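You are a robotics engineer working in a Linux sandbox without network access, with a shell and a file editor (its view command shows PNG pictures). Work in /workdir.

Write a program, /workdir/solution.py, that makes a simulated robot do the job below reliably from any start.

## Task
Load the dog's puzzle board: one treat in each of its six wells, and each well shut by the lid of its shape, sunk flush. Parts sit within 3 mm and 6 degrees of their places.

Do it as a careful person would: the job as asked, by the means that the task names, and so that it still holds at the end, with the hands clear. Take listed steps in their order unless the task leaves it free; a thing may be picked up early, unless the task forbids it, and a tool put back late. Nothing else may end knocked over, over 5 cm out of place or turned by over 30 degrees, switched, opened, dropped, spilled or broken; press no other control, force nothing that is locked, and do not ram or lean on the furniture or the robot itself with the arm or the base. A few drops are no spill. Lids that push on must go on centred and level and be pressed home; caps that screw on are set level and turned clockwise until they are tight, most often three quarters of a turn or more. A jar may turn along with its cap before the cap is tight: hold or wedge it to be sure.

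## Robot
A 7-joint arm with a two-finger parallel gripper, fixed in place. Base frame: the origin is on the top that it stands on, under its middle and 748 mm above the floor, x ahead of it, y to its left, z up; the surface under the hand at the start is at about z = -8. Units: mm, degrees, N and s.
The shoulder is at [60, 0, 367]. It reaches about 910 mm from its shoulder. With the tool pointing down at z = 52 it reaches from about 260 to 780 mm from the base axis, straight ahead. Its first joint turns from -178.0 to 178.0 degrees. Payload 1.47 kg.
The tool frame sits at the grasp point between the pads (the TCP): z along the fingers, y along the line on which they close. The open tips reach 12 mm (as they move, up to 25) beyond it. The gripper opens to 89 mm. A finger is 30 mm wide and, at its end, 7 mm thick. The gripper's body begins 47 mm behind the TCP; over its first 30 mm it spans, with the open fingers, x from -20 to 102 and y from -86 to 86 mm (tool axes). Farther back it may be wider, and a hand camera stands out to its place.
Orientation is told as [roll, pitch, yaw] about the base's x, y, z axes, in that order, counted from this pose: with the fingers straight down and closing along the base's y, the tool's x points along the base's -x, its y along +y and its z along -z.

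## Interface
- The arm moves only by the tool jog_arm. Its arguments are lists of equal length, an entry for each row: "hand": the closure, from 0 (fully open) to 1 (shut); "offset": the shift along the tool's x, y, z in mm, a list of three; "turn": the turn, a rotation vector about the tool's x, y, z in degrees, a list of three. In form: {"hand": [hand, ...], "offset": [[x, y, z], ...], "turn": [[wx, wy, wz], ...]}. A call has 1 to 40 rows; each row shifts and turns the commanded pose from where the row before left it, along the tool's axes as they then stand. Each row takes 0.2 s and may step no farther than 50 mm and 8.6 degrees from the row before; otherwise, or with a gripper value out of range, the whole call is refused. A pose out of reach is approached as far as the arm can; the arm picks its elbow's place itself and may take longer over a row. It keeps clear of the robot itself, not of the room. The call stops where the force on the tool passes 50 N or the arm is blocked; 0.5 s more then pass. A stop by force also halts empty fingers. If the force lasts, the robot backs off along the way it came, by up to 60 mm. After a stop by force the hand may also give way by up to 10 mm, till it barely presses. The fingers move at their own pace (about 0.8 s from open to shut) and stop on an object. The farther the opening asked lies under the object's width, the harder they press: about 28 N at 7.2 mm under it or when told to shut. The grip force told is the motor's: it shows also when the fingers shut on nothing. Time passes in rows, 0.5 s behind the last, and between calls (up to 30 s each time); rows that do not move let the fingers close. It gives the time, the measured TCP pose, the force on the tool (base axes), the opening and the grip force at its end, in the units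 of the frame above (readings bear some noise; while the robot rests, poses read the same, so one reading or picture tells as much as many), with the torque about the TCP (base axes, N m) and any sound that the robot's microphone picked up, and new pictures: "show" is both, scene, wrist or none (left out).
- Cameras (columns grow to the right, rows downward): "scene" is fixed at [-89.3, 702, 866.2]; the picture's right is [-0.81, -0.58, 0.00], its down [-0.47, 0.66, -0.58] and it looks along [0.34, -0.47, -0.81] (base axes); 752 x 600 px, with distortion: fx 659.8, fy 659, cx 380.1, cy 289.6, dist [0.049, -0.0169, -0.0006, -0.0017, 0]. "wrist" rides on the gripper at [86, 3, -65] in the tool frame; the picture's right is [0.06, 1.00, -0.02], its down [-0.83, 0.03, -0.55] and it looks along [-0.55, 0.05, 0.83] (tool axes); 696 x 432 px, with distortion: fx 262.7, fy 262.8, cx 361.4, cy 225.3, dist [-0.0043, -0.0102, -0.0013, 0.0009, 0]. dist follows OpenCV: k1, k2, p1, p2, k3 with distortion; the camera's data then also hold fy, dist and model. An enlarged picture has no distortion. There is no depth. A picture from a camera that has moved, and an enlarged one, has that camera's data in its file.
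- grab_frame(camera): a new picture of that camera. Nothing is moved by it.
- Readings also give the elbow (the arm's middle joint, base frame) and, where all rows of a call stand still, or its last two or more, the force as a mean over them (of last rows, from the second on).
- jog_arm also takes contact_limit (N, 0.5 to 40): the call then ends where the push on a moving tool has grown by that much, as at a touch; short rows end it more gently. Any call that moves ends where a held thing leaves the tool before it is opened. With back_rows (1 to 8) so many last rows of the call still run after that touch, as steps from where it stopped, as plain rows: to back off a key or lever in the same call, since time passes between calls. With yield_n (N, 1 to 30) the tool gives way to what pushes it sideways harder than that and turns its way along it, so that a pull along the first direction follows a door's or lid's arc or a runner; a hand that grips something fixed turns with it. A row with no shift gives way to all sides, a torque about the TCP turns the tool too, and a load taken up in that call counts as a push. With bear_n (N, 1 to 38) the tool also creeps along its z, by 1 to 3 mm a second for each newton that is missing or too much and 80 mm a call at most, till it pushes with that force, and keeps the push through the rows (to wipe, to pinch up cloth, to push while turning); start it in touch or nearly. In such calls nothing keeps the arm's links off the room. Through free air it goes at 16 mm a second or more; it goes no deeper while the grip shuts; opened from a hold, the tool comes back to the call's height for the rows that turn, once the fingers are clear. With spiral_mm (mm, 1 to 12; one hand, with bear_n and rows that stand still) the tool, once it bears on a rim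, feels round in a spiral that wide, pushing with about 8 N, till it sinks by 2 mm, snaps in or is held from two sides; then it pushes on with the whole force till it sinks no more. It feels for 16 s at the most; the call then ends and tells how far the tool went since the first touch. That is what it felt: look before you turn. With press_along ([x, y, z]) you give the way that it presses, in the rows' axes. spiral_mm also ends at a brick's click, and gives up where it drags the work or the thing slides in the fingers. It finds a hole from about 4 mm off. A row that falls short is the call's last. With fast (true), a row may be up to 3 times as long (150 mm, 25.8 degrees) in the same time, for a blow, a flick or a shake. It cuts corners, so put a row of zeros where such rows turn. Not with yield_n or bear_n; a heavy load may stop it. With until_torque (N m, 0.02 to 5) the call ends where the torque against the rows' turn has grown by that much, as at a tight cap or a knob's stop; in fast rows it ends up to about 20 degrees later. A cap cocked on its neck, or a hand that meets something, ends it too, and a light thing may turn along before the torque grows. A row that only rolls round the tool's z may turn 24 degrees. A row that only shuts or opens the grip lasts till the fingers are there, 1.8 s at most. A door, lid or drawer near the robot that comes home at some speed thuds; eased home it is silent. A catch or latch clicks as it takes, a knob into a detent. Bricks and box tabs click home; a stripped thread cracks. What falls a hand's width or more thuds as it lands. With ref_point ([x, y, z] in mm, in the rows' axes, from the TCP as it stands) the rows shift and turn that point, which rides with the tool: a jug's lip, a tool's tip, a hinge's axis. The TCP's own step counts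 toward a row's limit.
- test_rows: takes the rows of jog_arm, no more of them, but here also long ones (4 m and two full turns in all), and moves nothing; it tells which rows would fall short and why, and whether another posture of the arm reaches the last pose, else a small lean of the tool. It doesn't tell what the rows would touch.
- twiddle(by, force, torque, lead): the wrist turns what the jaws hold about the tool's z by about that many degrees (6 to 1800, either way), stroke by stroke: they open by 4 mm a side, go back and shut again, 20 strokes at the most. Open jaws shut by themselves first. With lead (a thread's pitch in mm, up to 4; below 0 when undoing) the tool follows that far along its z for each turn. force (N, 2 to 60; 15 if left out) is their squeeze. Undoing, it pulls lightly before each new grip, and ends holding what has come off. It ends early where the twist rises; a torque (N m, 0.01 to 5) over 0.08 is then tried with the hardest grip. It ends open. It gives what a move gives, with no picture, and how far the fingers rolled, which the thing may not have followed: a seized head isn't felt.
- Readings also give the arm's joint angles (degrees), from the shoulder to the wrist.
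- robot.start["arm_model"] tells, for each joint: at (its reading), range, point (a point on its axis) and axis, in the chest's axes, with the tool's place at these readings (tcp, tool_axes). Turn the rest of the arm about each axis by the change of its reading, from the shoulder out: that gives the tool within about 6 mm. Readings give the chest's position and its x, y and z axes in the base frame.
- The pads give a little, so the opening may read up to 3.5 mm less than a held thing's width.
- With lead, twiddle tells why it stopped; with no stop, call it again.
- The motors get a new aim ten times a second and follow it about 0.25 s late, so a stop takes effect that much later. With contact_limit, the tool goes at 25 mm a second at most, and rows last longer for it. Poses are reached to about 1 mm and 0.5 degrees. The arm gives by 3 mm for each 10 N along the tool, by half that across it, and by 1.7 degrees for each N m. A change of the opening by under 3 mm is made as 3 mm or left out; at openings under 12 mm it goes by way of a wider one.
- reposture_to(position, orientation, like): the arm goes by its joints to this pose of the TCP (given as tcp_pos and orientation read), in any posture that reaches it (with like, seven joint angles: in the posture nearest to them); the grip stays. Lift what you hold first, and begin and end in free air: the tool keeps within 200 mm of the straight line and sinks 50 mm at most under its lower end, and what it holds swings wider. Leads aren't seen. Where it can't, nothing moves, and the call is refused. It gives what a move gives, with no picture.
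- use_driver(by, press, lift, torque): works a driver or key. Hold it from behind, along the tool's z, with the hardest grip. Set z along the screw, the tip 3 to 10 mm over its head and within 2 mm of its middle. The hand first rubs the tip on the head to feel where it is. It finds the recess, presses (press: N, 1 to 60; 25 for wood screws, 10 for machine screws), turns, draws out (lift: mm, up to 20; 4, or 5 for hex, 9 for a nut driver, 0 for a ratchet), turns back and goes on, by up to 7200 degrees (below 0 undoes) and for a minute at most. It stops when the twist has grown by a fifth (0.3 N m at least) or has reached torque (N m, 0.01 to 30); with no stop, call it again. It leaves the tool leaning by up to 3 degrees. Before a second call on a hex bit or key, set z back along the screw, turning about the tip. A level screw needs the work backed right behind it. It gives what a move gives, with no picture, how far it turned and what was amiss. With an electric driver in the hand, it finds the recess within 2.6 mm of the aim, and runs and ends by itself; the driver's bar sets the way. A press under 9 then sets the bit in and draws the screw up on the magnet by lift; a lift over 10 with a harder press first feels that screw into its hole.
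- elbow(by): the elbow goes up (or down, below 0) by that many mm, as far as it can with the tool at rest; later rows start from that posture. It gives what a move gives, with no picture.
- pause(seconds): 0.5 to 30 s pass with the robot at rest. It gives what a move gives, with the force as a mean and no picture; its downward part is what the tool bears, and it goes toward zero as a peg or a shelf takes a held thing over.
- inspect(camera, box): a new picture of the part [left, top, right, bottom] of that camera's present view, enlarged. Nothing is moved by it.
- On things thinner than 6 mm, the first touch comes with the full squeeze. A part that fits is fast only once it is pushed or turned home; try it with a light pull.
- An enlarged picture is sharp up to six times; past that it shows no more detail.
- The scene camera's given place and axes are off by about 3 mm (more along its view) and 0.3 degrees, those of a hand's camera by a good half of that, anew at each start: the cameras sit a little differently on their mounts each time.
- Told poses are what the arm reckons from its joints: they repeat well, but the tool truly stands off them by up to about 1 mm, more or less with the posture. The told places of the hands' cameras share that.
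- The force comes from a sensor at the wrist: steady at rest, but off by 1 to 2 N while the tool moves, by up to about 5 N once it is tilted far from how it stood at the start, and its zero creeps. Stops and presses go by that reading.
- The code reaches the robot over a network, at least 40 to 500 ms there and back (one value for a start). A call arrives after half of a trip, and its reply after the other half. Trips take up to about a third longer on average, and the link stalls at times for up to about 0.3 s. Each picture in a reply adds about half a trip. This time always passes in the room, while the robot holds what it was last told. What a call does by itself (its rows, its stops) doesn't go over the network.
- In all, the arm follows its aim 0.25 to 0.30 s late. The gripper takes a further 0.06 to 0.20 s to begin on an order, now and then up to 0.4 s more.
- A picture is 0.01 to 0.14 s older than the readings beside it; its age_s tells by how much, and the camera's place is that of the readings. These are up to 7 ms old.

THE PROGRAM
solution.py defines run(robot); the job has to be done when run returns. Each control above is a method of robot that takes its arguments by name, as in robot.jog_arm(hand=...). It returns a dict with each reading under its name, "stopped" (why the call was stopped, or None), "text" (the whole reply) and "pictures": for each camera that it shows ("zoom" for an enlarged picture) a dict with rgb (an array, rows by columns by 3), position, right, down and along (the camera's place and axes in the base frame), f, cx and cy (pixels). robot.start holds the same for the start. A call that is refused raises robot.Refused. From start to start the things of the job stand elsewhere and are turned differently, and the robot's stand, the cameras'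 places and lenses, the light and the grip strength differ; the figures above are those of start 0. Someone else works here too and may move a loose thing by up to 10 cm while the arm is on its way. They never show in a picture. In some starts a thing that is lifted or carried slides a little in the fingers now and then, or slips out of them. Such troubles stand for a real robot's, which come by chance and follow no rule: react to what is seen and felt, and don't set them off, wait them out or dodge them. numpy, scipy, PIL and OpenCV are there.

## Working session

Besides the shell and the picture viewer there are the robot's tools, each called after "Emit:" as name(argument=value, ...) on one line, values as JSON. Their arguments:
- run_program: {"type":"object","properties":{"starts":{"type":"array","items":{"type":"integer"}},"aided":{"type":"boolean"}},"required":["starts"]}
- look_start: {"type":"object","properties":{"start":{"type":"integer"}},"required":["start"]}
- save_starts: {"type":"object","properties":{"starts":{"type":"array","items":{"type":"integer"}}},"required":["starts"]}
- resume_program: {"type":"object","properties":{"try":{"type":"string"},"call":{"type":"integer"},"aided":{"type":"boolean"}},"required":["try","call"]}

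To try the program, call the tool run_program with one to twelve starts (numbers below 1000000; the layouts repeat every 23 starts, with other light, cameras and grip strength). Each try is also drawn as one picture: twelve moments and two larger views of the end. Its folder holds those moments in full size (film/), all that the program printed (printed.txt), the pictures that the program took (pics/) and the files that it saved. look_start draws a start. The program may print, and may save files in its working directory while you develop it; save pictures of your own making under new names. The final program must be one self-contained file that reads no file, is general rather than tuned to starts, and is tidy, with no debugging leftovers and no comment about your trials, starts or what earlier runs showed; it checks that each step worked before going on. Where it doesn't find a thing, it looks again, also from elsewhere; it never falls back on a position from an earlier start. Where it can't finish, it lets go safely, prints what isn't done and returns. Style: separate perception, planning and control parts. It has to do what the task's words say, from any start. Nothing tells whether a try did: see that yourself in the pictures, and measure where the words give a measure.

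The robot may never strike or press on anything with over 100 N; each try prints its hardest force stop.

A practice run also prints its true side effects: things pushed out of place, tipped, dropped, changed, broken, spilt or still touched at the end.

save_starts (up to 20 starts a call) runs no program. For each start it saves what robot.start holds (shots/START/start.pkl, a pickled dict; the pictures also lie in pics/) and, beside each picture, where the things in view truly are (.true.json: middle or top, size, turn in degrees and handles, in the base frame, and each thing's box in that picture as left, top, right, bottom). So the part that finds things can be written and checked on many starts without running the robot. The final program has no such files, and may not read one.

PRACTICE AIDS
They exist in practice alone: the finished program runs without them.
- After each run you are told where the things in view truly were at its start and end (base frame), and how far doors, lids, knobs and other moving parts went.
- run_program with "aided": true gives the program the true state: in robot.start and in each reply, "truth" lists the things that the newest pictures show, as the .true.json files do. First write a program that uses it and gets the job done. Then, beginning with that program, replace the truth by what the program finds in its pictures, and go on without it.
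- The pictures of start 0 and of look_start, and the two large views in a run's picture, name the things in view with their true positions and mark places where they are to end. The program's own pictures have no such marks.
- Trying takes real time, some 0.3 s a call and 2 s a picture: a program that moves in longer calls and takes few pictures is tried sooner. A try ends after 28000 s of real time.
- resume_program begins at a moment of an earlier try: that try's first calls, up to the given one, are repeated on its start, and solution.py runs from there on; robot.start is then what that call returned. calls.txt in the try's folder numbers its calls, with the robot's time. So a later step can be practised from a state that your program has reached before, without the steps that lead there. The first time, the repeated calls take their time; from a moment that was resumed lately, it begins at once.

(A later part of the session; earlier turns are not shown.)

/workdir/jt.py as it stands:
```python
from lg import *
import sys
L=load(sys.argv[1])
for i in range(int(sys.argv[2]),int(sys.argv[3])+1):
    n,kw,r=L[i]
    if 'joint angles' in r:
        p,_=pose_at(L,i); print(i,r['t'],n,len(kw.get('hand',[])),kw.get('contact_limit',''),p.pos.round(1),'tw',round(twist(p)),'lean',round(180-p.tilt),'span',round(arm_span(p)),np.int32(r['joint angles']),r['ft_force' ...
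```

```bash
cd /workdir && awk '/^\[26[0-9] |^\[27[0-9] |^\[28[0-3] /' runs/037_start14/notes.txt | grep -v pocket | cut -c1-190; python3 jt.py 37_14 262 271 | cut -c1-170; awk '/^\[19[0-9] |^\[2[01][0-9] |^\[22[0-5] /' runs/037_start36/notes.txt | grep -v pocket | cut -c1-190; python3 jt.py 37_36 202 222 | cut -c1-130
```

```text
[261 t=490] closed well=square agreement=1.00
[263 t=494] map L[(416,476)] T[]
[264 t=494] recognise pentagonal [415.89 476.01  -7.2 ] h=41.1 tilt=0.0 ERR [ 0.76  0.34 -1.02] 0.1 truetilt 0 agreement=1.00 misfit=0.06 next=0
[266 t=499] pin pentagonal [416.27 475.64  -6.52] h=41.0 tilt=0.1 ERR [ 1.1  -0.03 -0.34] 0.0 truetilt 0 agreement=1.00
[269 t=508] hold excess=-10.50
[272 t=514] spot_board [573.97  67.89  30.5 ] h=148.00 k=0.9630 score=1.74
[273 t=514] find_board [573.29  69.76  30.5 ] h=148.64 k=0.9626 agreement=0.97 wells=
[273 t=514] map L[(416,476)] T[]
[275 t=519] map L[(410,538)] T[]
[277 t=522] map L[(410,539)] T[]
[278 t=522] recognise pentagonal [411.05 539.36  -6.64] h=-25.6 tilt=0.0 ERR [-0.04  0.97 -0.46] 0.4 truetilt 0 agreement=1.00 misfit=0.06 next=0
[280 t=526] pin pentagonal [411.24 539.03  -6.43] h=-25.5 tilt=0.2 ERR [ 0.09  0.65 -0.24] 0.5 truetilt 0 agreement=0.81
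262 494.4 jog_arm 13  [362.8 470.  122.6] tw -49 lean 24 span 426 [ 98  36 -37 121   1  16  60] [0.3, -0.6, 0.4] 88.8 
265 499.2 jog_arm 10  [415.7 476.2  76.3] tw 3 lean 0 span 520 [54 44 -1 96  1 39 -3] [0.3, -0.8, 0.3] 34.4 
267 500.5 jog_arm 1  [416.5 476.1  58.1] tw 3 lean 0 span 522 [54 46 -1 96  1 37 -3] [0.4, -0.2, 0.4] 34.4 
268 506.2 jog_arm 25 4.0 [416.5 476.4  28.4] tw 3 lean 0 span 528 [53 50  0 94  1 35 -3] [0.4, -0.2, 0.2] 34.4 
269 507.5 jog_arm 1  [416.4 476.1  27.3] tw 3 lean 0 span 528 [53 50  0 94  1 35 -3] [0.2, 0.0, 0.4] 10.3 
270 509.0 jog_arm 3  [415.7 476.7 125.7] tw 3 lean 0 span 519 [54 38  0 96  0 44 -3] [0.3, -0.3, 0.1] 10.3 
271 514.0 jog_arm 16  [517.   67.3 263.4] tw -1 lean 24 span 306 [ 26  -9 -18 147  -9  17   7] [0.5, 0.4, 0.0] 88.8 
[191 t=393] map L[(694,271),(620,353),(882,113)] T[]
[192 t=393] recognise square [694.49 271.28  -1.25] h=53.9 tilt=0.0 ERR [ 0.48 -0.72 -0.98] -0.1 truetilt 0 agreement=1.00 misfit=0.04 next=1.82
[194 t=398] pin square [694.25 271.31  -0.74] h=54.0 tilt=0.2 ERR [ 0.18 -0.71 -0.47] 0.0 truetilt 0 agreement=1.00
[200 t=412] held square [460.5   74.95  77.52] h=29.5 tilt=1.2 ERR [-1.2  -0.86 -1.21] -0.5 truetilt 0 agreement=1.00 change=[-1.19  0.09  0.85 -0.47 -0.94 -0.09]
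[201 t=412] sight_well agreement=0.97 change=[-0.61 -0.5  -0.6 ]
[204 t=420] line up err=[-0.09 -0.58  1.3 ] turn=[-0.    0.14  0.11]
[205 t=421] line up err=[-0.19  0.52  1.3 ] turn=[-0.07 -0.39 -0.39]
[206 t=422] line up err=[ 0.61 -0.78  0.  ] turn=[-0.    0.14  0.01]
[207 t=426] lowered err=[ 0.51 -0.18  5.03] force=8.00 lean=0.96
[208 t=428] lowered err=[ 0.21 -0.28  4.63] force=10.00 lean=0.96
[209 t=431] lowered err=[-0.49 -0.58  3.63] force=20.00 lean=0.96
[210 t=435] lowered err=[-0.49 -0.68  3.23] force=35.00 lean=0.96
[213 t=438] held square [463.97  77.17  77.93] h=29.6 tilt=2.5 ERR [-0.77  0.11 -0.82] -0.4 truetilt 3 agreement=1.00 change=[ 0.3   0.05 -0.69  0.25  3.46 -0.09]
[214 t=438] sight_well agreement=0.97 change=[-0.65 -0.49 -0.41]
[217 t=446] line up err=[ 0.09 -0.49  2.73] turn=[-0.11 -0.05 -0.3 ]
[218 t=447] line up err=[0.09 0.41 0.53] turn=[ 0.42 -0.12  0.18]
[219 t=448] line up err=[ 0.19 -0.19  0.53] turn=[-0.11 -0.05  0.2 ]
[220 t=452] lowered err=[-0.41 -0.09  1.36] force=8.00 lean=2.63
[222 t=457] flush proud=0.31
[224 t=458] closed well=square agreement=0.89
202 414.0 jog_arm 1  [500.3  84.7 113.6] tw 3 lean 1 span 370 [ 31  19 -20 133  15  27 -15] [-0.2, 0.0, 0.2] 22.1 
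203 418.8 jog_arm 19 5.0 [500.5  85.2  79.5] tw 3 lean 1 span 372 [ 29  25 -16 132  19  23 -17] [-0.1, 0.1, 0.1] 22.1 
204 419.9 jog_arm 1  [500.3  85.   78.2] tw 3 lean 1 span 372 [ 29  25 -16 132  19  22 -17] [-0.2, -0.2, -0.1] 22.1 
205 421.0 jog_arm 1  [500.2  86.1  78.2] tw 3 lean 1 span 370 [ 29  25 -16 133  19  22 -17] [0.1, -0.4, -0.1] 22.1 
206 422.1 jog_arm 1  [501.   84.8  76.9] tw 3 lean 1 span 373 [ 30  26 -17 132  21  22 -19] [-0.1, 0.0, -0.3] 22.1 
207 425.5 jog_arm 14 8.0 [500.9  85.4  70.7] tw 3 lean 1 span 374 [ 29  27 -16 132  21  22 -19] [-0.4, 0.0, 0.3] 22.1 stopped in r
208 427.7 jog_arm 6 10.0 [500.6  85.3  70.3] tw 3 lean 1 span 373 [ 29  27 -16 132  22  21 -20] [-0.6, 0.0, 0.3] 22.1 stopped in r
209 430.6 jog_arm 14 20.0 [499.9  85.   69.3] tw 3 lean 1 span 372 [ 29  27 -16 132  22  21 -20] [-2.6, 0.3, 2.4] 22.1 stopped in 
210 434.9 jog_arm 19 35.0 [499.9  84.9  68.9] tw 3 lean 1 span 372 [ 28  27 -15 132  22  21 -20] [-3.3, 0.5, 3.5] 22.1 stopped in 
211 436.0 jog_arm 1  [500.8  86.1 108. ] tw 3 lean 1 span 370 [ 32  21 -20 133  16  27 -15] [0.1, 0.2, 0.0] 22.1 
212 437.7 jog_arm 4  [463.   77.3 113.1] tw 3 lean 0 span 335 [ 35  15 -22 141  13  25 -12] [0.2, 0.0, -0.1] 22.1 
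215 440.1 jog_arm 1  [501.6  86.3 112.5] tw 3 lean 3 span 386 [ 33  21 -21 130  13  33 -12] [-0.1, 0.2, 0.0] 22.1 
216 444.8 jog_arm 19 5.0 [501.5  86.9  78. ] tw 3 lean 3 span 388 [ 31  27 -18 129  16  28 -15] [0.0, -0.2, 0.2] 22.1 
217 445.9 jog_arm 1  [500.5  85.2  79.1] tw 3 lean 3 span 386 [ 30  26 -18 130  17  28 -15] [0.2, 0.0, 0.0] 22.1 
218 447.0 jog_arm 1  [500.5  86.1  76.9] tw 3 lean 2 span 385 [ 29  27 -17 129  18  27 -16] [0.2, 0.2, -0.2] 22.1 
219 448.1 jog_arm 1  [500.6  85.5  76.9] tw 3 lean 3 span 386 [ 30  27 -17 129  17  27 -16] [0.0, 0.1, 0.0] 22.1 
220 452.0 jog_arm 15 8.0 [500.   85.6  66.5] tw 3 lean 3 span 387 [ 29  28 -16 129  18  26 -16] [0.2, 0.1, 0.1] 22.1 
221 453.9 jog_arm 1  [499.8  85.6  66.2] tw 3 lean 3 span 387 [ 29  28 -16 129  18  26 -16] [0.1, 0.2, 0.5] 28.5 
222 456.7 jog_arm 8 8.0 [500.3  85.7  63.7] tw 3 lean 3 span 388 [ 29  29 -16 129  18  26 -16] [0.2, 0.2, 0.6] 28.5 stopped in row
```

```bash
cd /workdir && ls && cat build.sh && wc -l src/*.py && grep -n "def find_square" -A70 src/b_perception.py
```

```text
bench.py
bench2.py
bench3.py
brief.py
build.sh
col.py
col2.py
col3.py
devsol.py
drop_extra.py
dump.py
e1.py
e2.py
e3.py
e4.py
e5.py
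e6.py
e7.py
e8.py
ed.py
final_v1.py
fitb.py
fitl.py
geo.py
h1.py
h2.py
h3.py
h4.py
hall.sh
held.pkl
held_set.py
jt.py
lg.py
mk_treats.py
mkresume.py
mont.py
oldsol.py
ov.py
pics
pk.py
pk2.py
pk3.py
pk4.py
pk5.py
plate.py
pockets.pkl
pockets2.pkl
raw.py
rec.pkl
replay.py
resume_extra.py
runs
shots
show.py
solution.py
src
src_bak14
src_bak16
src_bak26
src_bak32
src_bak34
start0
t1.py
t2.py
t3.py
t4.py
t5.py
t6.py
t7.py
t8.py
t9.py
tb.py
treats.pkl
unt_extra.py
unused.py
v1.py
v10.py
v2.py
v3.py
v4.py
v5.py
v6.py
v7.py
v8.py
v9.py
xlib.py
#!/bin/bash
# build.sh dev [extra] | final
cd /workdir
if [ "$1" = final ]; then cat src/[a-e]_*.py | grep -v '# DEV$' > solution.py
else cat src/[a-e]_*.py $2 src/z_dev.py > solution.py; fi
cat src/[a-e]_*.py src/z_dev.py > devsol.py
python3 -c "import ast;ast.parse(open('/workdir/solution.py').read())"
  284 src/a_models.py
  707 src/b_perception.py
  385 src/c_planning.py
  134 src/d_control.py
  448 src/e_job.py
   60 src/z_dev.py
 2018 total
550:def find_square(view, middle, scale):
551-    """Near a point, the even square that stands out best as a treat's top, and its colour.
552-
553-    A treat's mirror image in the tray has its hue, so brightness counts here as well.
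554-    """
555-    places = middle + level_grid(np.zeros(3), 11, 0.9).reshape(-1, 3)
556-    headings = np.arange(0, 90, 6)
557-    across_side = box((7.2, 10.6), range(-6, 7, 3), (0.0,)).reshape(2, -1, 3) * scale
558-    squares = np.array([np.hstack([across_side @ spin(-heading - side)
559-                                   for side in range(0, 360, 90)]) for heading in headings])
560-    pixels = view.project(places[:, None] + squares.reshape(-1, 3))
561-    rgb = sample(cv2.GaussianBlur(view.rgb, (0, 0), 1.5), pixels)
562-    rgb = rgb.reshape(len(places), *squares.shape)
563-    own = np.median(rgb[:, :, :1], axis=3, keepdims=True)
564-    unlike = np.minimum(length(np.log((rgb + 12) / (own + 12))), 0.7).mean(axis=3)
565-    contrast = unlike[..., 1] - unlike[..., 0]
566-    place, heading = np.unravel_index(contrast.argmax(), contrast.shape)
567-    note("square", contrast=contrast.max())  # DEV
568-    return Pose(places[place], spin(headings[heading])), colour_of(own[place, heading, 0, 0])
569-
570-
571-def recognise_treat(view, spot, board):
572-    """How the treat at a spot lies, from one view from above."""
573-    height = TREAT_HEIGHT * board.scale
574-    middle = view.on_plane(view.project(spot.pos), board.ground(spot.pos) + height)
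575-    top, colour = find_square(view, middle, board.scale)
576-    guess = Thing(None, board.scale, top.raised(2.5 - height), colour)
577-    for leeway in (FLAT, ASKEW):
578-        treat, agreement = follow(guess, view, leeway, reaches=(2.0, 1.2))
579-        note("recognise", treat, agreement=agreement, misfit=0, next=0)  # DEV
580-        if agreement > 0.5 and length(treat.pose.pos - guess.pose.pos) < 20.0:
581-            return treat
582-    raise Setback("the spot is no treat")
583-
584-
585-def recognise_lid(view, spot, board):
586-    """Which of the missing lids is at a spot and how it lies, from one view from above."""
587-    outline, colour = trace_lid(view, spot.pos)
588-    ground = board.ground(spot.pos)
589-    flat = Pose([*view.on_plane(outline, ground + 9.0).mean(axis=0)[:2], ground])
590-    leaning = [flat.nudged(np.r_[UP * 22.0, tilt * spin(angle)[:, 0]])
591-               for tilt in (50, 120) for angle in range(0, 360, 60)]
592-    for rests, needed, leeway in (([flat], 0.75, FLAT), ([flat, *leaning], 0.65, ASKEW)):
593-        guesses = [Thing(well.shape, board.scale, rest @ Pose(rot=spin(heading)), colour)
594-                   for well in board.wells if not well.shut for rest in rests
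595-                   for heading in range(0, well.shape.period, 30)]
596-        fits = [fit_solid(guess.solid, [(view, outline)], guess.pose, leeway) for guess in guesses]
597-        best = np.argmin([misfit + abs(pose.pos[2] - guess.pose.pos[2]) / 150
598-                          for (pose, misfit), guess in zip(fits, guesses)])
599-        lid, agreement = follow(replace(guesses[best], pose=fits[best][0]), view, leeway,
600-                                reaches=(3.0, 1.2))
601-        note("recognise", lid, agreement=agreement, misfit=fits[best][1], next=min([f[1] for f, t in zip(fits, guesses) if t.shape != lid.shape], default=0))  # DEV
602-        if agreement > needed:
603-            lid.toppled = lid.pose.tilt > 95.0
604-            lid.sunk = any(well.shape == lid.shape and is_closed(view, board, well)
605-                           for well in board.wells if apart(board.seat(well).pos, spot.pos) < 20)
606-            return lid
607-    raise Setback("the spot is none of the missing lids")
608-
609-
610-def recognise(view, spot, board):
611-    """The thing at a spot, and the sighting that it rests on: the view and the outline in it."""
612-    thing = (recognise_lid if spot.is_lid else recognise_treat)(view, spot, board)
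613-    outline, _ = snap(view, replace(thing, sunk=False), 1.2)
614-    # One view tells little of the height, but nothing lies under the ground.
615-    thing.pose = thing.pose.raised(max(0.0, board.ground(thing.pose.pos) - thing.pose.pos[2]))
616-    return thing, (view, outline[::3])
617-
618-
619-def pin_down(thing, sighting, view):
620-    """The thing's pose from an earlier sighting together with a view from another side."""
```

```bash
cd /workdir && cat src/a_models.py
```

```text
"""Load the dog's puzzle board: a treat into each well, then each well shut by its lid.

Units are mm, degrees and N; poses are in the robot's base frame unless said otherwise.
The parts of this file: models, perception, planning, control, and the job that joins them.
"""
import contextlib
import copy
import itertools
from dataclasses import dataclass, field, replace

import cv2
import numpy as np
from scipy import ndimage
from scipy.optimize import least_squares, linear_sum_assignment
from scipy.spatial.transform import Rotation


class Setback(Exception):
    """A step did not work out; the job looks again and tries anew."""


class NoWay(Setback):
    """No pose or route that would serve is within reach and clear of everything."""


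class Loss(Setback):
    """A treat or a lid is not where it should be; it may lie anywhere, also on the board."""


# ======================================================================================
# Models: poses, the puzzle's parts, the robot's hand and stand
# ======================================================================================

UP = np.array([0.0, 0.0, 1.0])


def turned(vector):
    """The rotation matrix of a rotation vector in degrees."""
    return Rotation.from_rotvec(vector, degrees=True).as_matrix()


def turn_of(matrix):
    return Rotation.from_matrix(matrix).as_rotvec(degrees=True)


def spin(angle):
    return turned(UP * angle)


def wrapped(angle):
    return (angle + 180.0) % 360.0 - 180.0


def bearing(vector):
    return np.degrees(np.arctan2(vector[1], vector[0]))


def length(vectors):
    return np.linalg.norm(vectors, axis=-1)


def apart(a, b):
    """The level distance between two places."""
    return length(np.asarray(a)[..., :2] - np.asarray(b)[..., :2])


def polygon(half_x, half_y=None, z=0.0, sides=32, phase=0.0):
    """The corners of a regular polygon whose sides lie half_x and half_y from its middle."""
    angles = np.radians(phase + 360.0 * np.arange(sides) / sides)
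    halves = np.array([half_x, half_y or half_x]) / np.cos(np.pi / sides)
    return np.c_[halves * np.c_[np.cos(angles), np.sin(angles)], np.full(sides, z)]


def box(xs, ys, zs):
    return np.array(list(itertools.product(xs, ys, zs)), float)


class Pose:
    """A rigid placement; a @ b is b, given in the axes of a."""

    def __init__(self, pos=(0.0, 0.0, 0.0), rot=None):
        self.pos = np.array(pos, float)
        self.rot = np.eye(3) if rot is None else rot

    def __matmul__(self, other):
        return Pose(self.apply(other.pos), self.rot @ other.rot)

    def apply(self, points):
        return np.asarray(points) @ self.rot.T + self.pos

    def inverse(self):
        return Pose(-self.pos @ self.rot, self.rot.T)

    def raised(self, height):
        return Pose(self.pos + UP * height, self.rot)

    def nudged(self, change):
        """Shifted by change[:3] and turned about its own origin by change[3:]."""
        return Pose(self.pos + change[:3], turned(change[3:]) @ self.rot)

    def levelled(self):
        return Pose(self.pos, spin(self.heading))

    @property
    def heading(self):
        return bearing(self.rot[:, 0])

    @property
    def tilt(self):
        return np.degrees(np.arccos(np.clip(self.rot[2, 2], -1.0, 1.0)))


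# The puzzle's parts are given at scale 1; their common scale is measured on the board.

@dataclass(frozen=True)
class Shape:
    name: str
    sides: int
    phase: float
    half_x: float
    half_y: float
    period: int  # the least turn after which the lid fits again

    def outline(self, grown=0.0, z=0.0):
        return polygon(self.half_x + grown, self.half_y + grown, z, self.sides, self.phase)


SHAPES = (
    Shape("round", 32, 0.0, 28.9, 28.9, 15),
    Shape("triangular", 3, 90.0, 21.5, 21.5, 120),
    Shape("square", 4, 45.0, 26.0, 26.0, 90),
    Shape("oval", 16, 11.25, 35.0, 24.0, 180),
    Shape("hexagonal", 6, 90.0, 27.8, 27.8, 60),
    Shape("pentagonal", 5, 90.0, 25.9, 25.9, 72),
)
BOARD_HALF = (154.8, 104.8)
BOARD_HEIGHT = 38.0
WELL_PLACES = box((-95.0, 0.0, 95.0), (-47.5, 47.5), (0.0,))
WELL_PLAY = 0.72
POCKET_RADIUS = 17.5
CHAMFER = 1.0
LID_THICKNESS = 8.0
LID_HEIGHT = 33.6
KNOB_WIDTH = 21.6
KNOB_GRIP_HEIGHT = 28.0
TREAT_WIDTH = 18.6
TREAT_HEIGHT = 16.5


def lid_solid(shape, scale):
    """A lid as convex parts (plate, neck, head), with the origin under its knob."""
    head = KNOB_WIDTH / 2
    parts = (
        [shape.outline(z=1.3), shape.outline(z=LID_THICKNESS - 0.5)],
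        [polygon(8.8, z=z, sides=16) for z in (LID_THICKNESS, 25.0)],
        [polygon(head - inset, z=LID_HEIGHT - below, sides=24)
         for inset, below in ((0.0, 7.5), (0.0, 2.0), (0.6, 0.6), (2.0, 0.0))],
    )
    return [np.vstack(rings) * scale for rings in parts]


def treat_solid(scale):
    """A treat as one block with rounded edges, with the origin under its middle."""
    rounding = 3.1
    half = TREAT_WIDTH / 2 - rounding
    corners = box((-half, half), (-half, half), (rounding, TREAT_HEIGHT - rounding))
    ways = box((0, 1), (0, 1), (0, 1))[1:]
    outward = box((-1, 1), (-1, 1), (-1, 1))[:, None] * ways / length(ways)[:, None]
    return [(corners[:, None] + rounding * outward).reshape(-1, 3) * scale]


@dataclass(eq=False)
class Well:
    shape: Shape
    place: Pose  # on the board at scale 1
    filled: bool = False
    shut: bool = False


@dataclass
class Board:
    pose: Pose  # the middle of its top face
    scale: float
    wells: list = field(default_factory=list)

    @property
    def top(self):
        return self.pose.pos[2]

    @property
    def foot(self):
        return self.top - BOARD_HEIGHT * self.scale

    def mouth(self, well):
        return self.pose @ Pose(well.place.pos * self.scale, well.place.rot)

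    def seat(self, well):
        """The pose of the well's lid when it is sunk flush."""
        return self.mouth(well).raised(-LID_THICKNESS * self.scale)

    def corners(self, depths=(0.0,), grown=0.0):
        x, y = np.add(BOARD_HALF, grown)
        return self.pose.apply(box((-x, x), (-y, y), np.negative(depths)) * self.scale)

    def ground(self, point):
        """The height of the board or the table under a point."""
        return self.top if self.covers(point) else self.foot

    def covers(self, points, margin=0.0):
        local = self.pose.inverse().apply(points)[..., :2]
        return np.all(np.abs(local) < np.multiply(BOARD_HALF, self.scale) + margin, axis=-1)

    def hides(self, point, eye):
        """Whether the board stands in the way of a view of something small on the table."""
        share = (self.top - self.foot) / (eye[2] - self.foot)
        return not self.covers(point) and self.covers(point + share * (eye - point), margin=9.0)


@dataclass
class Thing:
    """A measured loose part; shape is None for a treat."""
    shape: Shape
    scale: float
    pose: Pose
    colour: np.ndarray
    sunk: bool = False  # a lid that lies in a well, which hides the sides of its plate
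    toppled: bool = False  # a lid that lies on its side, with the plate over the knob

    @property
    def solid(self):
        if self.shape is None:
            return treat_solid(self.scale)
        hidden = LID_THICKNESS / 2 if self.sunk else 0.0
        return [part[part[:, 2] > hidden] for part in lid_solid(self.shape, self.scale)]

    @property
    def width(self):
        """Where the fingers take it."""
        if self.shape is None:
            return TREAT_WIDTH * self.scale
        return (LID_THICKNESS if self.toppled else KNOB_WIDTH) * self.scale

    @property
    def open_gap(self):
        return self.width + (14.0 if self.shape else 10.0)


FULL_GAP = 89.0
FINGER_HALF_WIDTH = 15.0
SHOULDER = np.array([60.0, 0.0, 367.0])
UPPER_ARM, FOREARM, WRIST_OFFSET, TOOL_LENGTH = 297.7, 351.2, 76.0, 246.8
STAND_PLATE = ((-137.0, 142.0), (-132.0, 216.0), (68.0, 101.0))
STAND_POLE = (-98.0, 167.0)
CAMERA_BOX = ((68, 108), (-22, 22), (-92, -47))
FINGERS_DOWN = np.diag([1.0, -1.0, -1.0])


def tool_rot(heading, lean=0.0):
    """The tool with its camera side toward heading and its fingers leaning that way."""
    return spin(heading) @ turned([0.0, -lean, 0.0]) @ FINGERS_DOWN


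def tip_reach(gap):
    """How far the finger tips stand beyond the TCP at this opening."""
    return float(np.interp(gap, [0.0, 20.0, 40.0, 65.0, 89.0], [24.0, 24.5, 23.5, 19.5, 12.0]))


def tip_height(tool, gap):
    """The height of the finger tips' lowest corner."""
    x, y = FINGER_HALF_WIDTH, gap / 2 + 7.0
    return tool.apply(box((-x, x), (-y, y), (tip_reach(gap),)))[:, 2].min()


def hand_boxes(gap):
    """The gripper as x, y and z ranges in tool axes; the last one is the camera."""
    tip, half = tip_reach(gap), gap / 2
    finger = (((0, 7), (-42, 0)), ((3, 13), (-50, -13)), ((3, 24), (-60, -39)),
              ((0, 44), (-85, -56)))
    boxes = [((-15.5, 15.5), side * np.add(ys, half), np.add(zs, tip))
             for side in (-1, 1) for ys, zs in finger]
    return boxes + [((-23, 23), (-53, 53), (-80, -47)), ((-40, 40), (-53, 53), (-200, -80)),
                    ((-57, -25), (-18, 18), (-125, -74)), CAMERA_BOX]
```

```bash
cd /workdir && cat src/e_job.py
```

```text
# ======================================================================================
# The job
# ======================================================================================

class Job:
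    MOST_SETBACKS = 24
    MOST_STEPS = 70

    def __init__(self, robot):
        self.robot = robot
        self.arm = Arm(robot)
        self.eye = Eye(robot, self.arm)
        self.map = TableMap()
        self.board = None
        self.calibrated = False
        self.review_due = False
        self.held = None       # the thing in the fingers, with its pose in tool axes
        self.letdowns = []     # places where a spot could not be taken
        self.sources = []      # places from which treats were taken
        self.last_rest = None  # where a thing was last laid flat
        self.mishaps = []      # poses that the hand was sent to when a step failed

    # ---- Getting about and looking ---------------------------------------------------

    def space(self, gap=None, held=None):
        held = held or self.held
        load = [held.pose.apply(part) for part in held.solid] if held else []
        gap = self.arm.opening if gap is None else gap
        return Space(self.board, self.map.spots, self.mishaps, gap, load)

    def move(self, *poses):
        try:
            self.arm.move(*poses)
        finally:
            if self.held is not None:
                self.check_hold()

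    def travel(self, goal, gap=None):
        """Go to a pose by a clear route; empty fingers take the given opening on the way."""
        route = plan_route(self.space(), self.arm.aim, goal)
        if gap is not None:
            self.arm.gap = gap
        self.move(*route)
        self.arm.raise_elbow()
        if self.arm.is_wound_up():
            note("wound up", joints=self.arm.joints)  # DEV
            self.untangle()
            self.move(*plan_route(self.space(), self.arm.aim, goal))
            note("unwound", joints=self.arm.joints)  # DEV

    def untangle(self):
        """Take the hand high up and straighten the arm, if its joints have drifted far."""
        if self.arm.is_contorted():
            angle = bearing(self.arm.pose.pos - SHOULDER)
            if self.arm.pose.pos[2] < easy_pose(angle).pos[2] - 80.0 or self.arm.is_wound_up():
                self.arm.jog(plan_route(self.space(), self.arm.aim, easy_pose(angle, lean=30.0)))
            self.arm.straighten(easy_pose(angle))

    def look_at(self, target, distance):
        self.untangle()
        self.travel(plan_look(self.space(FULL_GAP), self.eye.mount, self.arm.pose, target,
                              distance), FULL_GAP)

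    def survey(self, enough):
        """Look over the table from high up, farther and farther round, till enough is found."""
        self.untangle()
        middle = bearing((self.board.pose if self.board else self.arm.pose).pos - SHOULDER)
        best = 1.0
        for pose in plan_survey(self.map, middle):
            self.travel(pose, FULL_GAP)
            view = self.eye.wide()
            if not self.calibrated:
                score, board = spot_board(view, BOARD_HEIGHT - 5.0, (0.93, 1.0, 1.07))
                note("survey", board, score=score)  # DEV
                if score > best:
                    best, self.board = score, board
            self.map.update(view, self.board)
            note("map", self.map)  # DEV
            if enough():
                return

    def find_board(self):
        """Measure the board from straight above; look for it if it is not where it was."""
        known = self.calibrated
        for attempt in range(4):
            self.look_at(self.board.pose.pos, OVERVIEW + 40.0 * attempt)
            wide = self.eye.wide()
            scales = [self.board.scale] if known else np.arange(0.9, 1.11, 0.04)
            score, board = spot_board(wide, self.board.top, scales)
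            note("spot_board", board, score=score)  # DEV
            if score < 0.9:
                continue
            if abs(wrapped(board.pose.heading - self.board.pose.heading)) > 90:
                board.pose = board.pose @ Pose(rot=spin(180.0))
            if apart(board.pose.pos, self.board.pose.pos) > 40:
                self.board = replace(self.board, pose=board.pose)
                continue
            view = self.eye.close(board.corners(grown=20.0))
            leeway = (30, 30, 0.01, 30, 0.1 if known else 20)
            board, _, _ = fit_board(board, [view], leeway, ((0, 12.0), (0, 4.0)))
            board.wells = self.board.wells if known else name_wells(view, board)
            board, _, agreement = fit_board(board, [view], leeway, ((2, 2.0), (0, 1.2)))
            note("find_board", board, agreement=agreement, wells=[(w.shape.name[:3], round(w.place.heading)) for w in board.wells] if not known else "")  # DEV
            if agreement > 0.6:
                self.board = replace(board, scale=self.board.scale) if known else board
                self.map.update(wide, self.board)
                note("map", self.map)  # DEV
                return view
        raise Setback("the board is not to be made out")

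    def calibrate(self):
        """Find the board, feel its height, and fit its size and the camera's mount."""
        self.survey(lambda: self.board and len(self.map.of_kind(is_lid=True)) >= 6
                    and len(self.map.of_kind(is_lid=False)) >= 3)
        if self.board is None:
            raise Setback("the board is not to be seen")
        self.find_board()
        touch = plan_touch(self.space(0.0), self.board, self.arm.pose)
        self.travel(touch.raised(25.0), 0.0)
        if not self.arm.feel(touch.raised(-18.0), 3.0, stride=0.5):
            raise Setback("the fingers did not meet the board")
        # The board was seen from straight above, so its size follows its height.
        rise = self.arm.pose.pos[2] - touch.pos[2]
        self.board = replace(self.board, pose=self.board.pose.raised(rise),
                             scale=self.board.scale * (1 - rise / OVERVIEW))
        self.arm.rise(40.0)
        views = []
        for pose in plan_calibration(self.space(FULL_GAP), self.board, self.arm.pose):
            self.travel(pose, FULL_GAP)
            views.append(self.eye.close(self.board.corners()))
        board, mount_error, agreement = fit_board(
            self.board, views, (10, 10, 0.01, 5, 3), ((8, 3.0), (2, 2.0), (0, 1.2)),
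            self.eye.mount_error)
        note("calibrate", board, agreement=agreement, mount=mount_error, rise=rise, n=len(views))  # DEV
        if agreement < 0.55:
            raise Setback("the views of the board disagree")
        self.board, self.eye.mount_error, self.calibrated = board, mount_error, True

    def review(self):
        """See from above which wells are open, and which of those hold a treat."""
        view = self.find_board()
        for well in self.board.wells:
            if well.shut and pocket_shows(view, self.board, well):
                well.shut, self.map.on_board = False, True
            filled = holds_treat(view, self.board, well)
            well.filled = well.filled if filled is None else filled
        self.review_due = False

    def sight_well(self, well):
        """From near a well: the board as it lies now, and the view that shows it."""
        view = self.eye.close(self.board.mouth(well).apply(polygon(75.0)))
        board, _, agreement = fit_board(self.board, [view], (5, 5, 0.5, 0.5, 0.001),
                                        ((5, 1.5), (0, 1.0)))
        note("sight_well", agreement=agreement, change=board.mouth(well).pos - self.board.mouth(well).pos)  # DEV
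        if agreement < 0.45:
            raise Setback("the board no longer lies as it was seen")
        return board, view

    # ---- Taking and holding things ---------------------------------------------------

    def failures_at(self, spot):
        return sum(apart(spot.pos, place) < 15 for place in self.letdowns)

    def choose_spot(self, is_lid, most_failures):
        """The next spot to take: treats with the most room first, lids from near to far."""
        def rank(spot):
            failures = self.failures_at(spot)
            if is_lid or self.board.covers(spot.pos):
                return failures, -np.inf, apart(spot.pos, self.board.pose.pos)
            gaps = [apart(spot.pos, other.pos) for other in spots if other is not spot]
            company = sum(gap < 180 for gap in gaps + [apart(spot.pos, p) for p in self.sources])
            return failures, -company, -min(gaps, default=0.0)

        spots = self.map.of_kind(is_lid)
        spot = min(spots, key=rank, default=None)
        return spot if spot and rank(spot)[0] <= most_failures else None

    def search(self, is_lid):
        """Look for a lid or a treat from high up, and then beside the board, till one is found."""
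        def found():
            return self.choose_spot(is_lid, 1) is not None

        if not found():
            self.map.on_edge = is_lid and self.map.on_board
            self.survey(found)
        for place in places_beside(self.board):
            if not found():
                with contextlib.suppress(NoWay):
                    self.look_at(place, OVERVIEW)
                    self.map.update(self.eye.wide(), self.board)
                    note("map", self.map)  # DEV

    def examine(self, is_lid):
        """Go over the next lid or treat and tell what it is and how it lies."""
        for _ in range(8):
            self.search(is_lid)
            wanted = self.choose_spot(is_lid, self.MOST_SETBACKS)
            if wanted is None:
                break
            # After each failure the spot is seen from another side.
            failures = self.failures_at(wanted)
            aside = spin(137.0 * failures)[:, 0] * 20.0 * (failures % 4)
            self.letdowns.append(wanted.pos)
            self.look_at(wanted.pos + aside, CLOSE_VIEW)
            fresh = self.map.update(self.eye.wide(), self.board)
            note("map", self.map)  # DEV
            near = [spot for spot in fresh
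                    if spot.is_lid == is_lid and apart(spot.pos, wanted.pos) < 30]
            if near:
                spot = min(near, key=lambda spot: apart(spot.pos, wanted.pos))
                view = self.eye.close(spot.pos + polygon(62.0 if is_lid else 36.0))
                return (spot, *recognise(view, spot, self.board))
        raise Loss(f"no {'lid' if is_lid else 'treat'} is to be seen")

    def space_for(self, spot, thing):
        others = [other for other in self.map.spots if other is not spot]
        return Space(self.board, others, self.mishaps, thing.open_gap)

    def view_of(self, thing):
        ring = polygon(62.0 if thing.shape else 36.0, z=9.0)
        return self.eye.close(np.vstack([thing.pose.apply(ring), thing.pose.pos + ring]))

    def pick(self, spot, thing, sighting, grip):
        """Look once more from just above the thing, then take it and lift it."""
        self.travel(backed_off(thing.pose @ grip), thing.open_gap)
        thing = pin_down(thing, sighting, self.view_of(thing))
        grasp = thing.pose @ grip
        too_low = self.board.ground(thing.pose.pos) + 1.0 - tip_height(grasp, thing.width)
        grasp = grasp.raised(max(0.0, too_low))
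        self.arm.move(grasp @ Pose([0.0, 0.0, -30.0 if thing.shape else -17.0]))
        if self.arm.feel(self.arm.steered_to(grasp), 4.0, stride=1.2):
            if length(self.arm.pose.pos - grasp.pos) > 4.0:
                raise Setback("the fingers met something on their way down")
            note("early touch", err=self.arm.pose.pos - grasp.pos)  # DEV
            self.arm.rise(1.0)
        self.arm.set_gap(thing.width - 10.0)
        in_hand = self.arm.pose.inverse() @ thing.pose
        in_hand.pos[1] = 0.0
        self.held = replace(thing, pose=in_hand, sunk=False)
        self.check_hold()
        self.arm.rise(APPROACH)
        self.check_hold()
        self.map.spots.remove(spot)
        self.letdowns.pop()

    def check_hold(self):
        excess = self.arm.opening - self.held.width
        if abs(excess) > 1.2: note("hold", excess=excess)  # DEV
        if excess < -6.0:
            self.held = None
            raise Loss("the fingers are empty")

    def measure_hold(self):
        """See how the held thing sits in the fingers now."""
        self.check_hold()
        view = self.view_of(replace(self.held, pose=self.arm.pose @ self.held.pose))
        self.held = find_in_hand(view, self.arm.pose, self.held)

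    def let_go(self, spare):
        self.arm.set_gap(self.arm.opening + spare)
        self.held = None

    def put_aside(self):
        """Empty the hand onto a free and handy place on the table."""
        self.untangle()
        self.check_hold()
        pose = plan_rest(self.space(), self.board, self.arm.pose, self.held,
                         self.map.free_places(65.0))
        tool = pose @ self.held.pose.inverse()
        self.travel(tool.raised(APPROACH))
        if not self.arm.feel(tool.raised(10.0), 3.0, stride=1.5):
            self.arm.feel(tool.raised(-8.0), 3.0)
        self.map.spots.append(Spot(self.held.shape is not None, pose.pos + UP * 12.0))
        self.last_rest = None if self.held.toppled else pose.pos
        self.let_go(14.0)
        self.arm.move(backed_off(self.arm.aim))

    def fetch(self, spot, thing, sighting):
        """Move a thing that lies awkwardly to a handy place, but not twice running."""
        last_rest, self.last_rest = self.last_rest, None
        if last_rest is not None and apart(thing.pose.pos, last_rest) < 5.0:
            raise NoWay("the way to the well is blocked")
        self.pick(spot, thing, sighting, plan_any_grip(self.space_for(spot, thing), thing))
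        self.put_aside()

    # ---- Treats ----------------------------------------------------------------------

    def fill_next(self):
        """Put a treat into the empty well that lies farthest from it."""
        spot, treat, sighting = self.examine(is_lid=False)
        empty = [well for well in self.board.wells if not well.filled]
        well = max(empty, key=lambda well: apart(self.board.mouth(well).pos, spot.pos))
        space = self.space_for(spot, treat)
        try:
            grip = plan_treat_grip(space, treat)
        except NoWay:
            self.fetch(spot, treat, sighting)
            return
        self.pick(spot, treat, sighting, grip)
        self.sources.append(spot.pos)
        hover = plan_treat_drop(space, self.space(), self.board, well, self.arm.pose, self.held)
        self.travel(hover)
        self.measure_hold()
        board, view = self.sight_well(well)
        if holds_treat(view, board, well):
            well.filled = True
            raise Setback("the well holds a treat already")
        drop = plan_release(board, well, hover.rot, self.held)
        self.move(drop.raised(20.0))
        if self.arm.feel(self.arm.steered_to(drop), 3.0, stride=1.2):
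            self.arm.rise(1.0)
        note("drop", err=self.arm.pose.pos - drop.pos, lean=180 - drop.tilt)  # DEV
        self.let_go(6.0)
        well.filled, self.review_due = True, len(empty) == 1
        self.arm.move(self.arm.aim.raised(25.0), hover)
        board, view = self.sight_well(well)
        if not holds_treat(view, board, well):
            raise Loss("the treat is not seen in its pocket")

    # ---- Lids ------------------------------------------------------------------------

    def shut_next(self):
        """Put the next lid into its well."""
        def laden_with(grip):
            return self.space(KNOB_WIDTH, replace(lid, pose=grip.inverse()))

        spot, lid, sighting = self.examine(is_lid=True)
        well = next(well for well in self.board.wells if well.shape == lid.shape)
        space = self.space_for(spot, lid)
        try:
            grip, fit, hover = plan_lid_move(space, laden_with, self.board, well, lid)
        except NoWay:
            self.fetch(spot, lid, sighting)
            return
        self.pick(spot, lid, sighting, grip)
        board = self.seat_lid(space, well, fit, hover)
        self.let_go(6.0)
        self.press_flush()
        self.arm.rise(APPROACH)
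        if not is_closed(self.view_of(replace(lid, pose=board.seat(well))), board, well):
            raise Loss("the lid is not seen to sit in its well")
        well.shut = True
        self.review_due = all(well.shut for well in self.board.wells)

    def seat_lid(self, space, well, fit, hover):
        """Get the held lid into its well; if it meets the rim, measure anew, then feel about."""
        for shift in (np.zeros(3), np.zeros(3), *polygon(1.3, sides=5)):
            self.travel(hover)
            self.measure_hold()
            board, view = self.sight_well(well)
            if holds_treat(view, board, well) is False:
                raise Setback("the well's treat is gone")
            seated = board.seat(well) @ Pose(shift) @ fit @ self.held.pose.inverse()
            if not space.allows(seated.raised(3.0)):
                raise Setback("the lid has slid too far in the fingers")
            if self.insert(seated):
                return board
            self.arm.rise(HOVER)
        raise Setback("the lid does not go into its well")

    def insert(self, seated):
        """Lower the held lid from just over its well; tells whether it went all the way in."""
        def height():
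            return self.arm.pose.pos[2] - seated.pos[2]

        depth = LID_THICKNESS * self.board.scale
        self.move(seated.raised(depth + HOVER))
        if self.arm.feel(seated.raised(depth + 6.0), 5.0, stride=1.8):
            raise Loss("the lid met something on its way down")
        self.arm.line_up(seated.raised(depth + 3.0))
        self.check_hold()
        for force, overshoot in ((8.0, -0.5), (10.0, -0.5), (20.0, 6.0), (35.0, 11.0)):
            if force > 10.0 and height() > depth - 2.5:
                break
            self.arm.feel(self.arm.aim.raised(-height() - overshoot), force)
            note("lowered", err=self.arm.pose.pos - seated.pos, force=force, lean=180 - seated.tilt)  # DEV
            if height() < 1.5:
                return True
        return False

    def press_flush(self):
        """Press on the lid with the finger tips, and feel that it is level with the board."""
        def proud():
            return tip_height(self.arm.pose, self.arm.opening) - self.board.top

        for force in (8.0, 25.0):
            self.arm.feel(self.arm.aim.raised(-proud() - 0.4 * force), force)
            note("flush", proud=proud())  # DEV
            if proud() < 1.8:
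                return
        raise Loss("the lid stands proud of the board")

    # ---- The whole -------------------------------------------------------------------

    def next_step(self):
        if self.held is not None:
            return self.put_aside
        if not self.calibrated:
            return self.calibrate
        if self.review_due:
            return self.review
        if not all(well.filled for well in self.board.wells):
            return self.fill_next
        if not all(well.shut for well in self.board.wells):
            return self.shut_next
        return None

    def get_clear(self):
        self.arm.rise(max(0.0, CLEAR_HEIGHT - self.arm.pose.pos[2]))

    def give_up(self):
        """Lower what is held till it rests, let go, and tell what is not done."""
        if self.held is not None:
            self.arm.feel(self.arm.aim.raised(-self.arm.pose.pos[2]), 3.0)
            self.let_go(10.0)
            self.get_clear()
        if not self.calibrated:
            print("Not done: the board was not found; no treat and no lid is in place.")
            return
        for well in self.board.wells:
            if not well.shut:
                lacks = "its lid" if well.filled else "its treat and its lid"
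                print(f"Not done: the {well.shape.name} well lacks {lacks}.")
        print("Not done: the closing check of the board from above.")

    def work(self):
        for _ in range(self.MOST_STEPS):
            step = self.next_step()
            if step is None:
                print("Done: each of the six wells holds a treat and is shut by its lid.")
                return
            if len(self.mishaps) > self.MOST_SETBACKS + (self.held is not None):
                break
            try:
                step()
            except (Setback, self.robot.Refused, ValueError, cv2.error) as setback:
                print(f"Setback: {setback}.")
                if not isinstance(setback, Setback): note("EXC", tb=_tb.format_exc())  # DEV
                self.mishaps.append(self.arm.goal)
                self.map.on_board |= isinstance(setback, Loss)
                self.review_due = True
                self.get_clear()
        self.give_up()


def run(robot):
    Job(robot).work()
```

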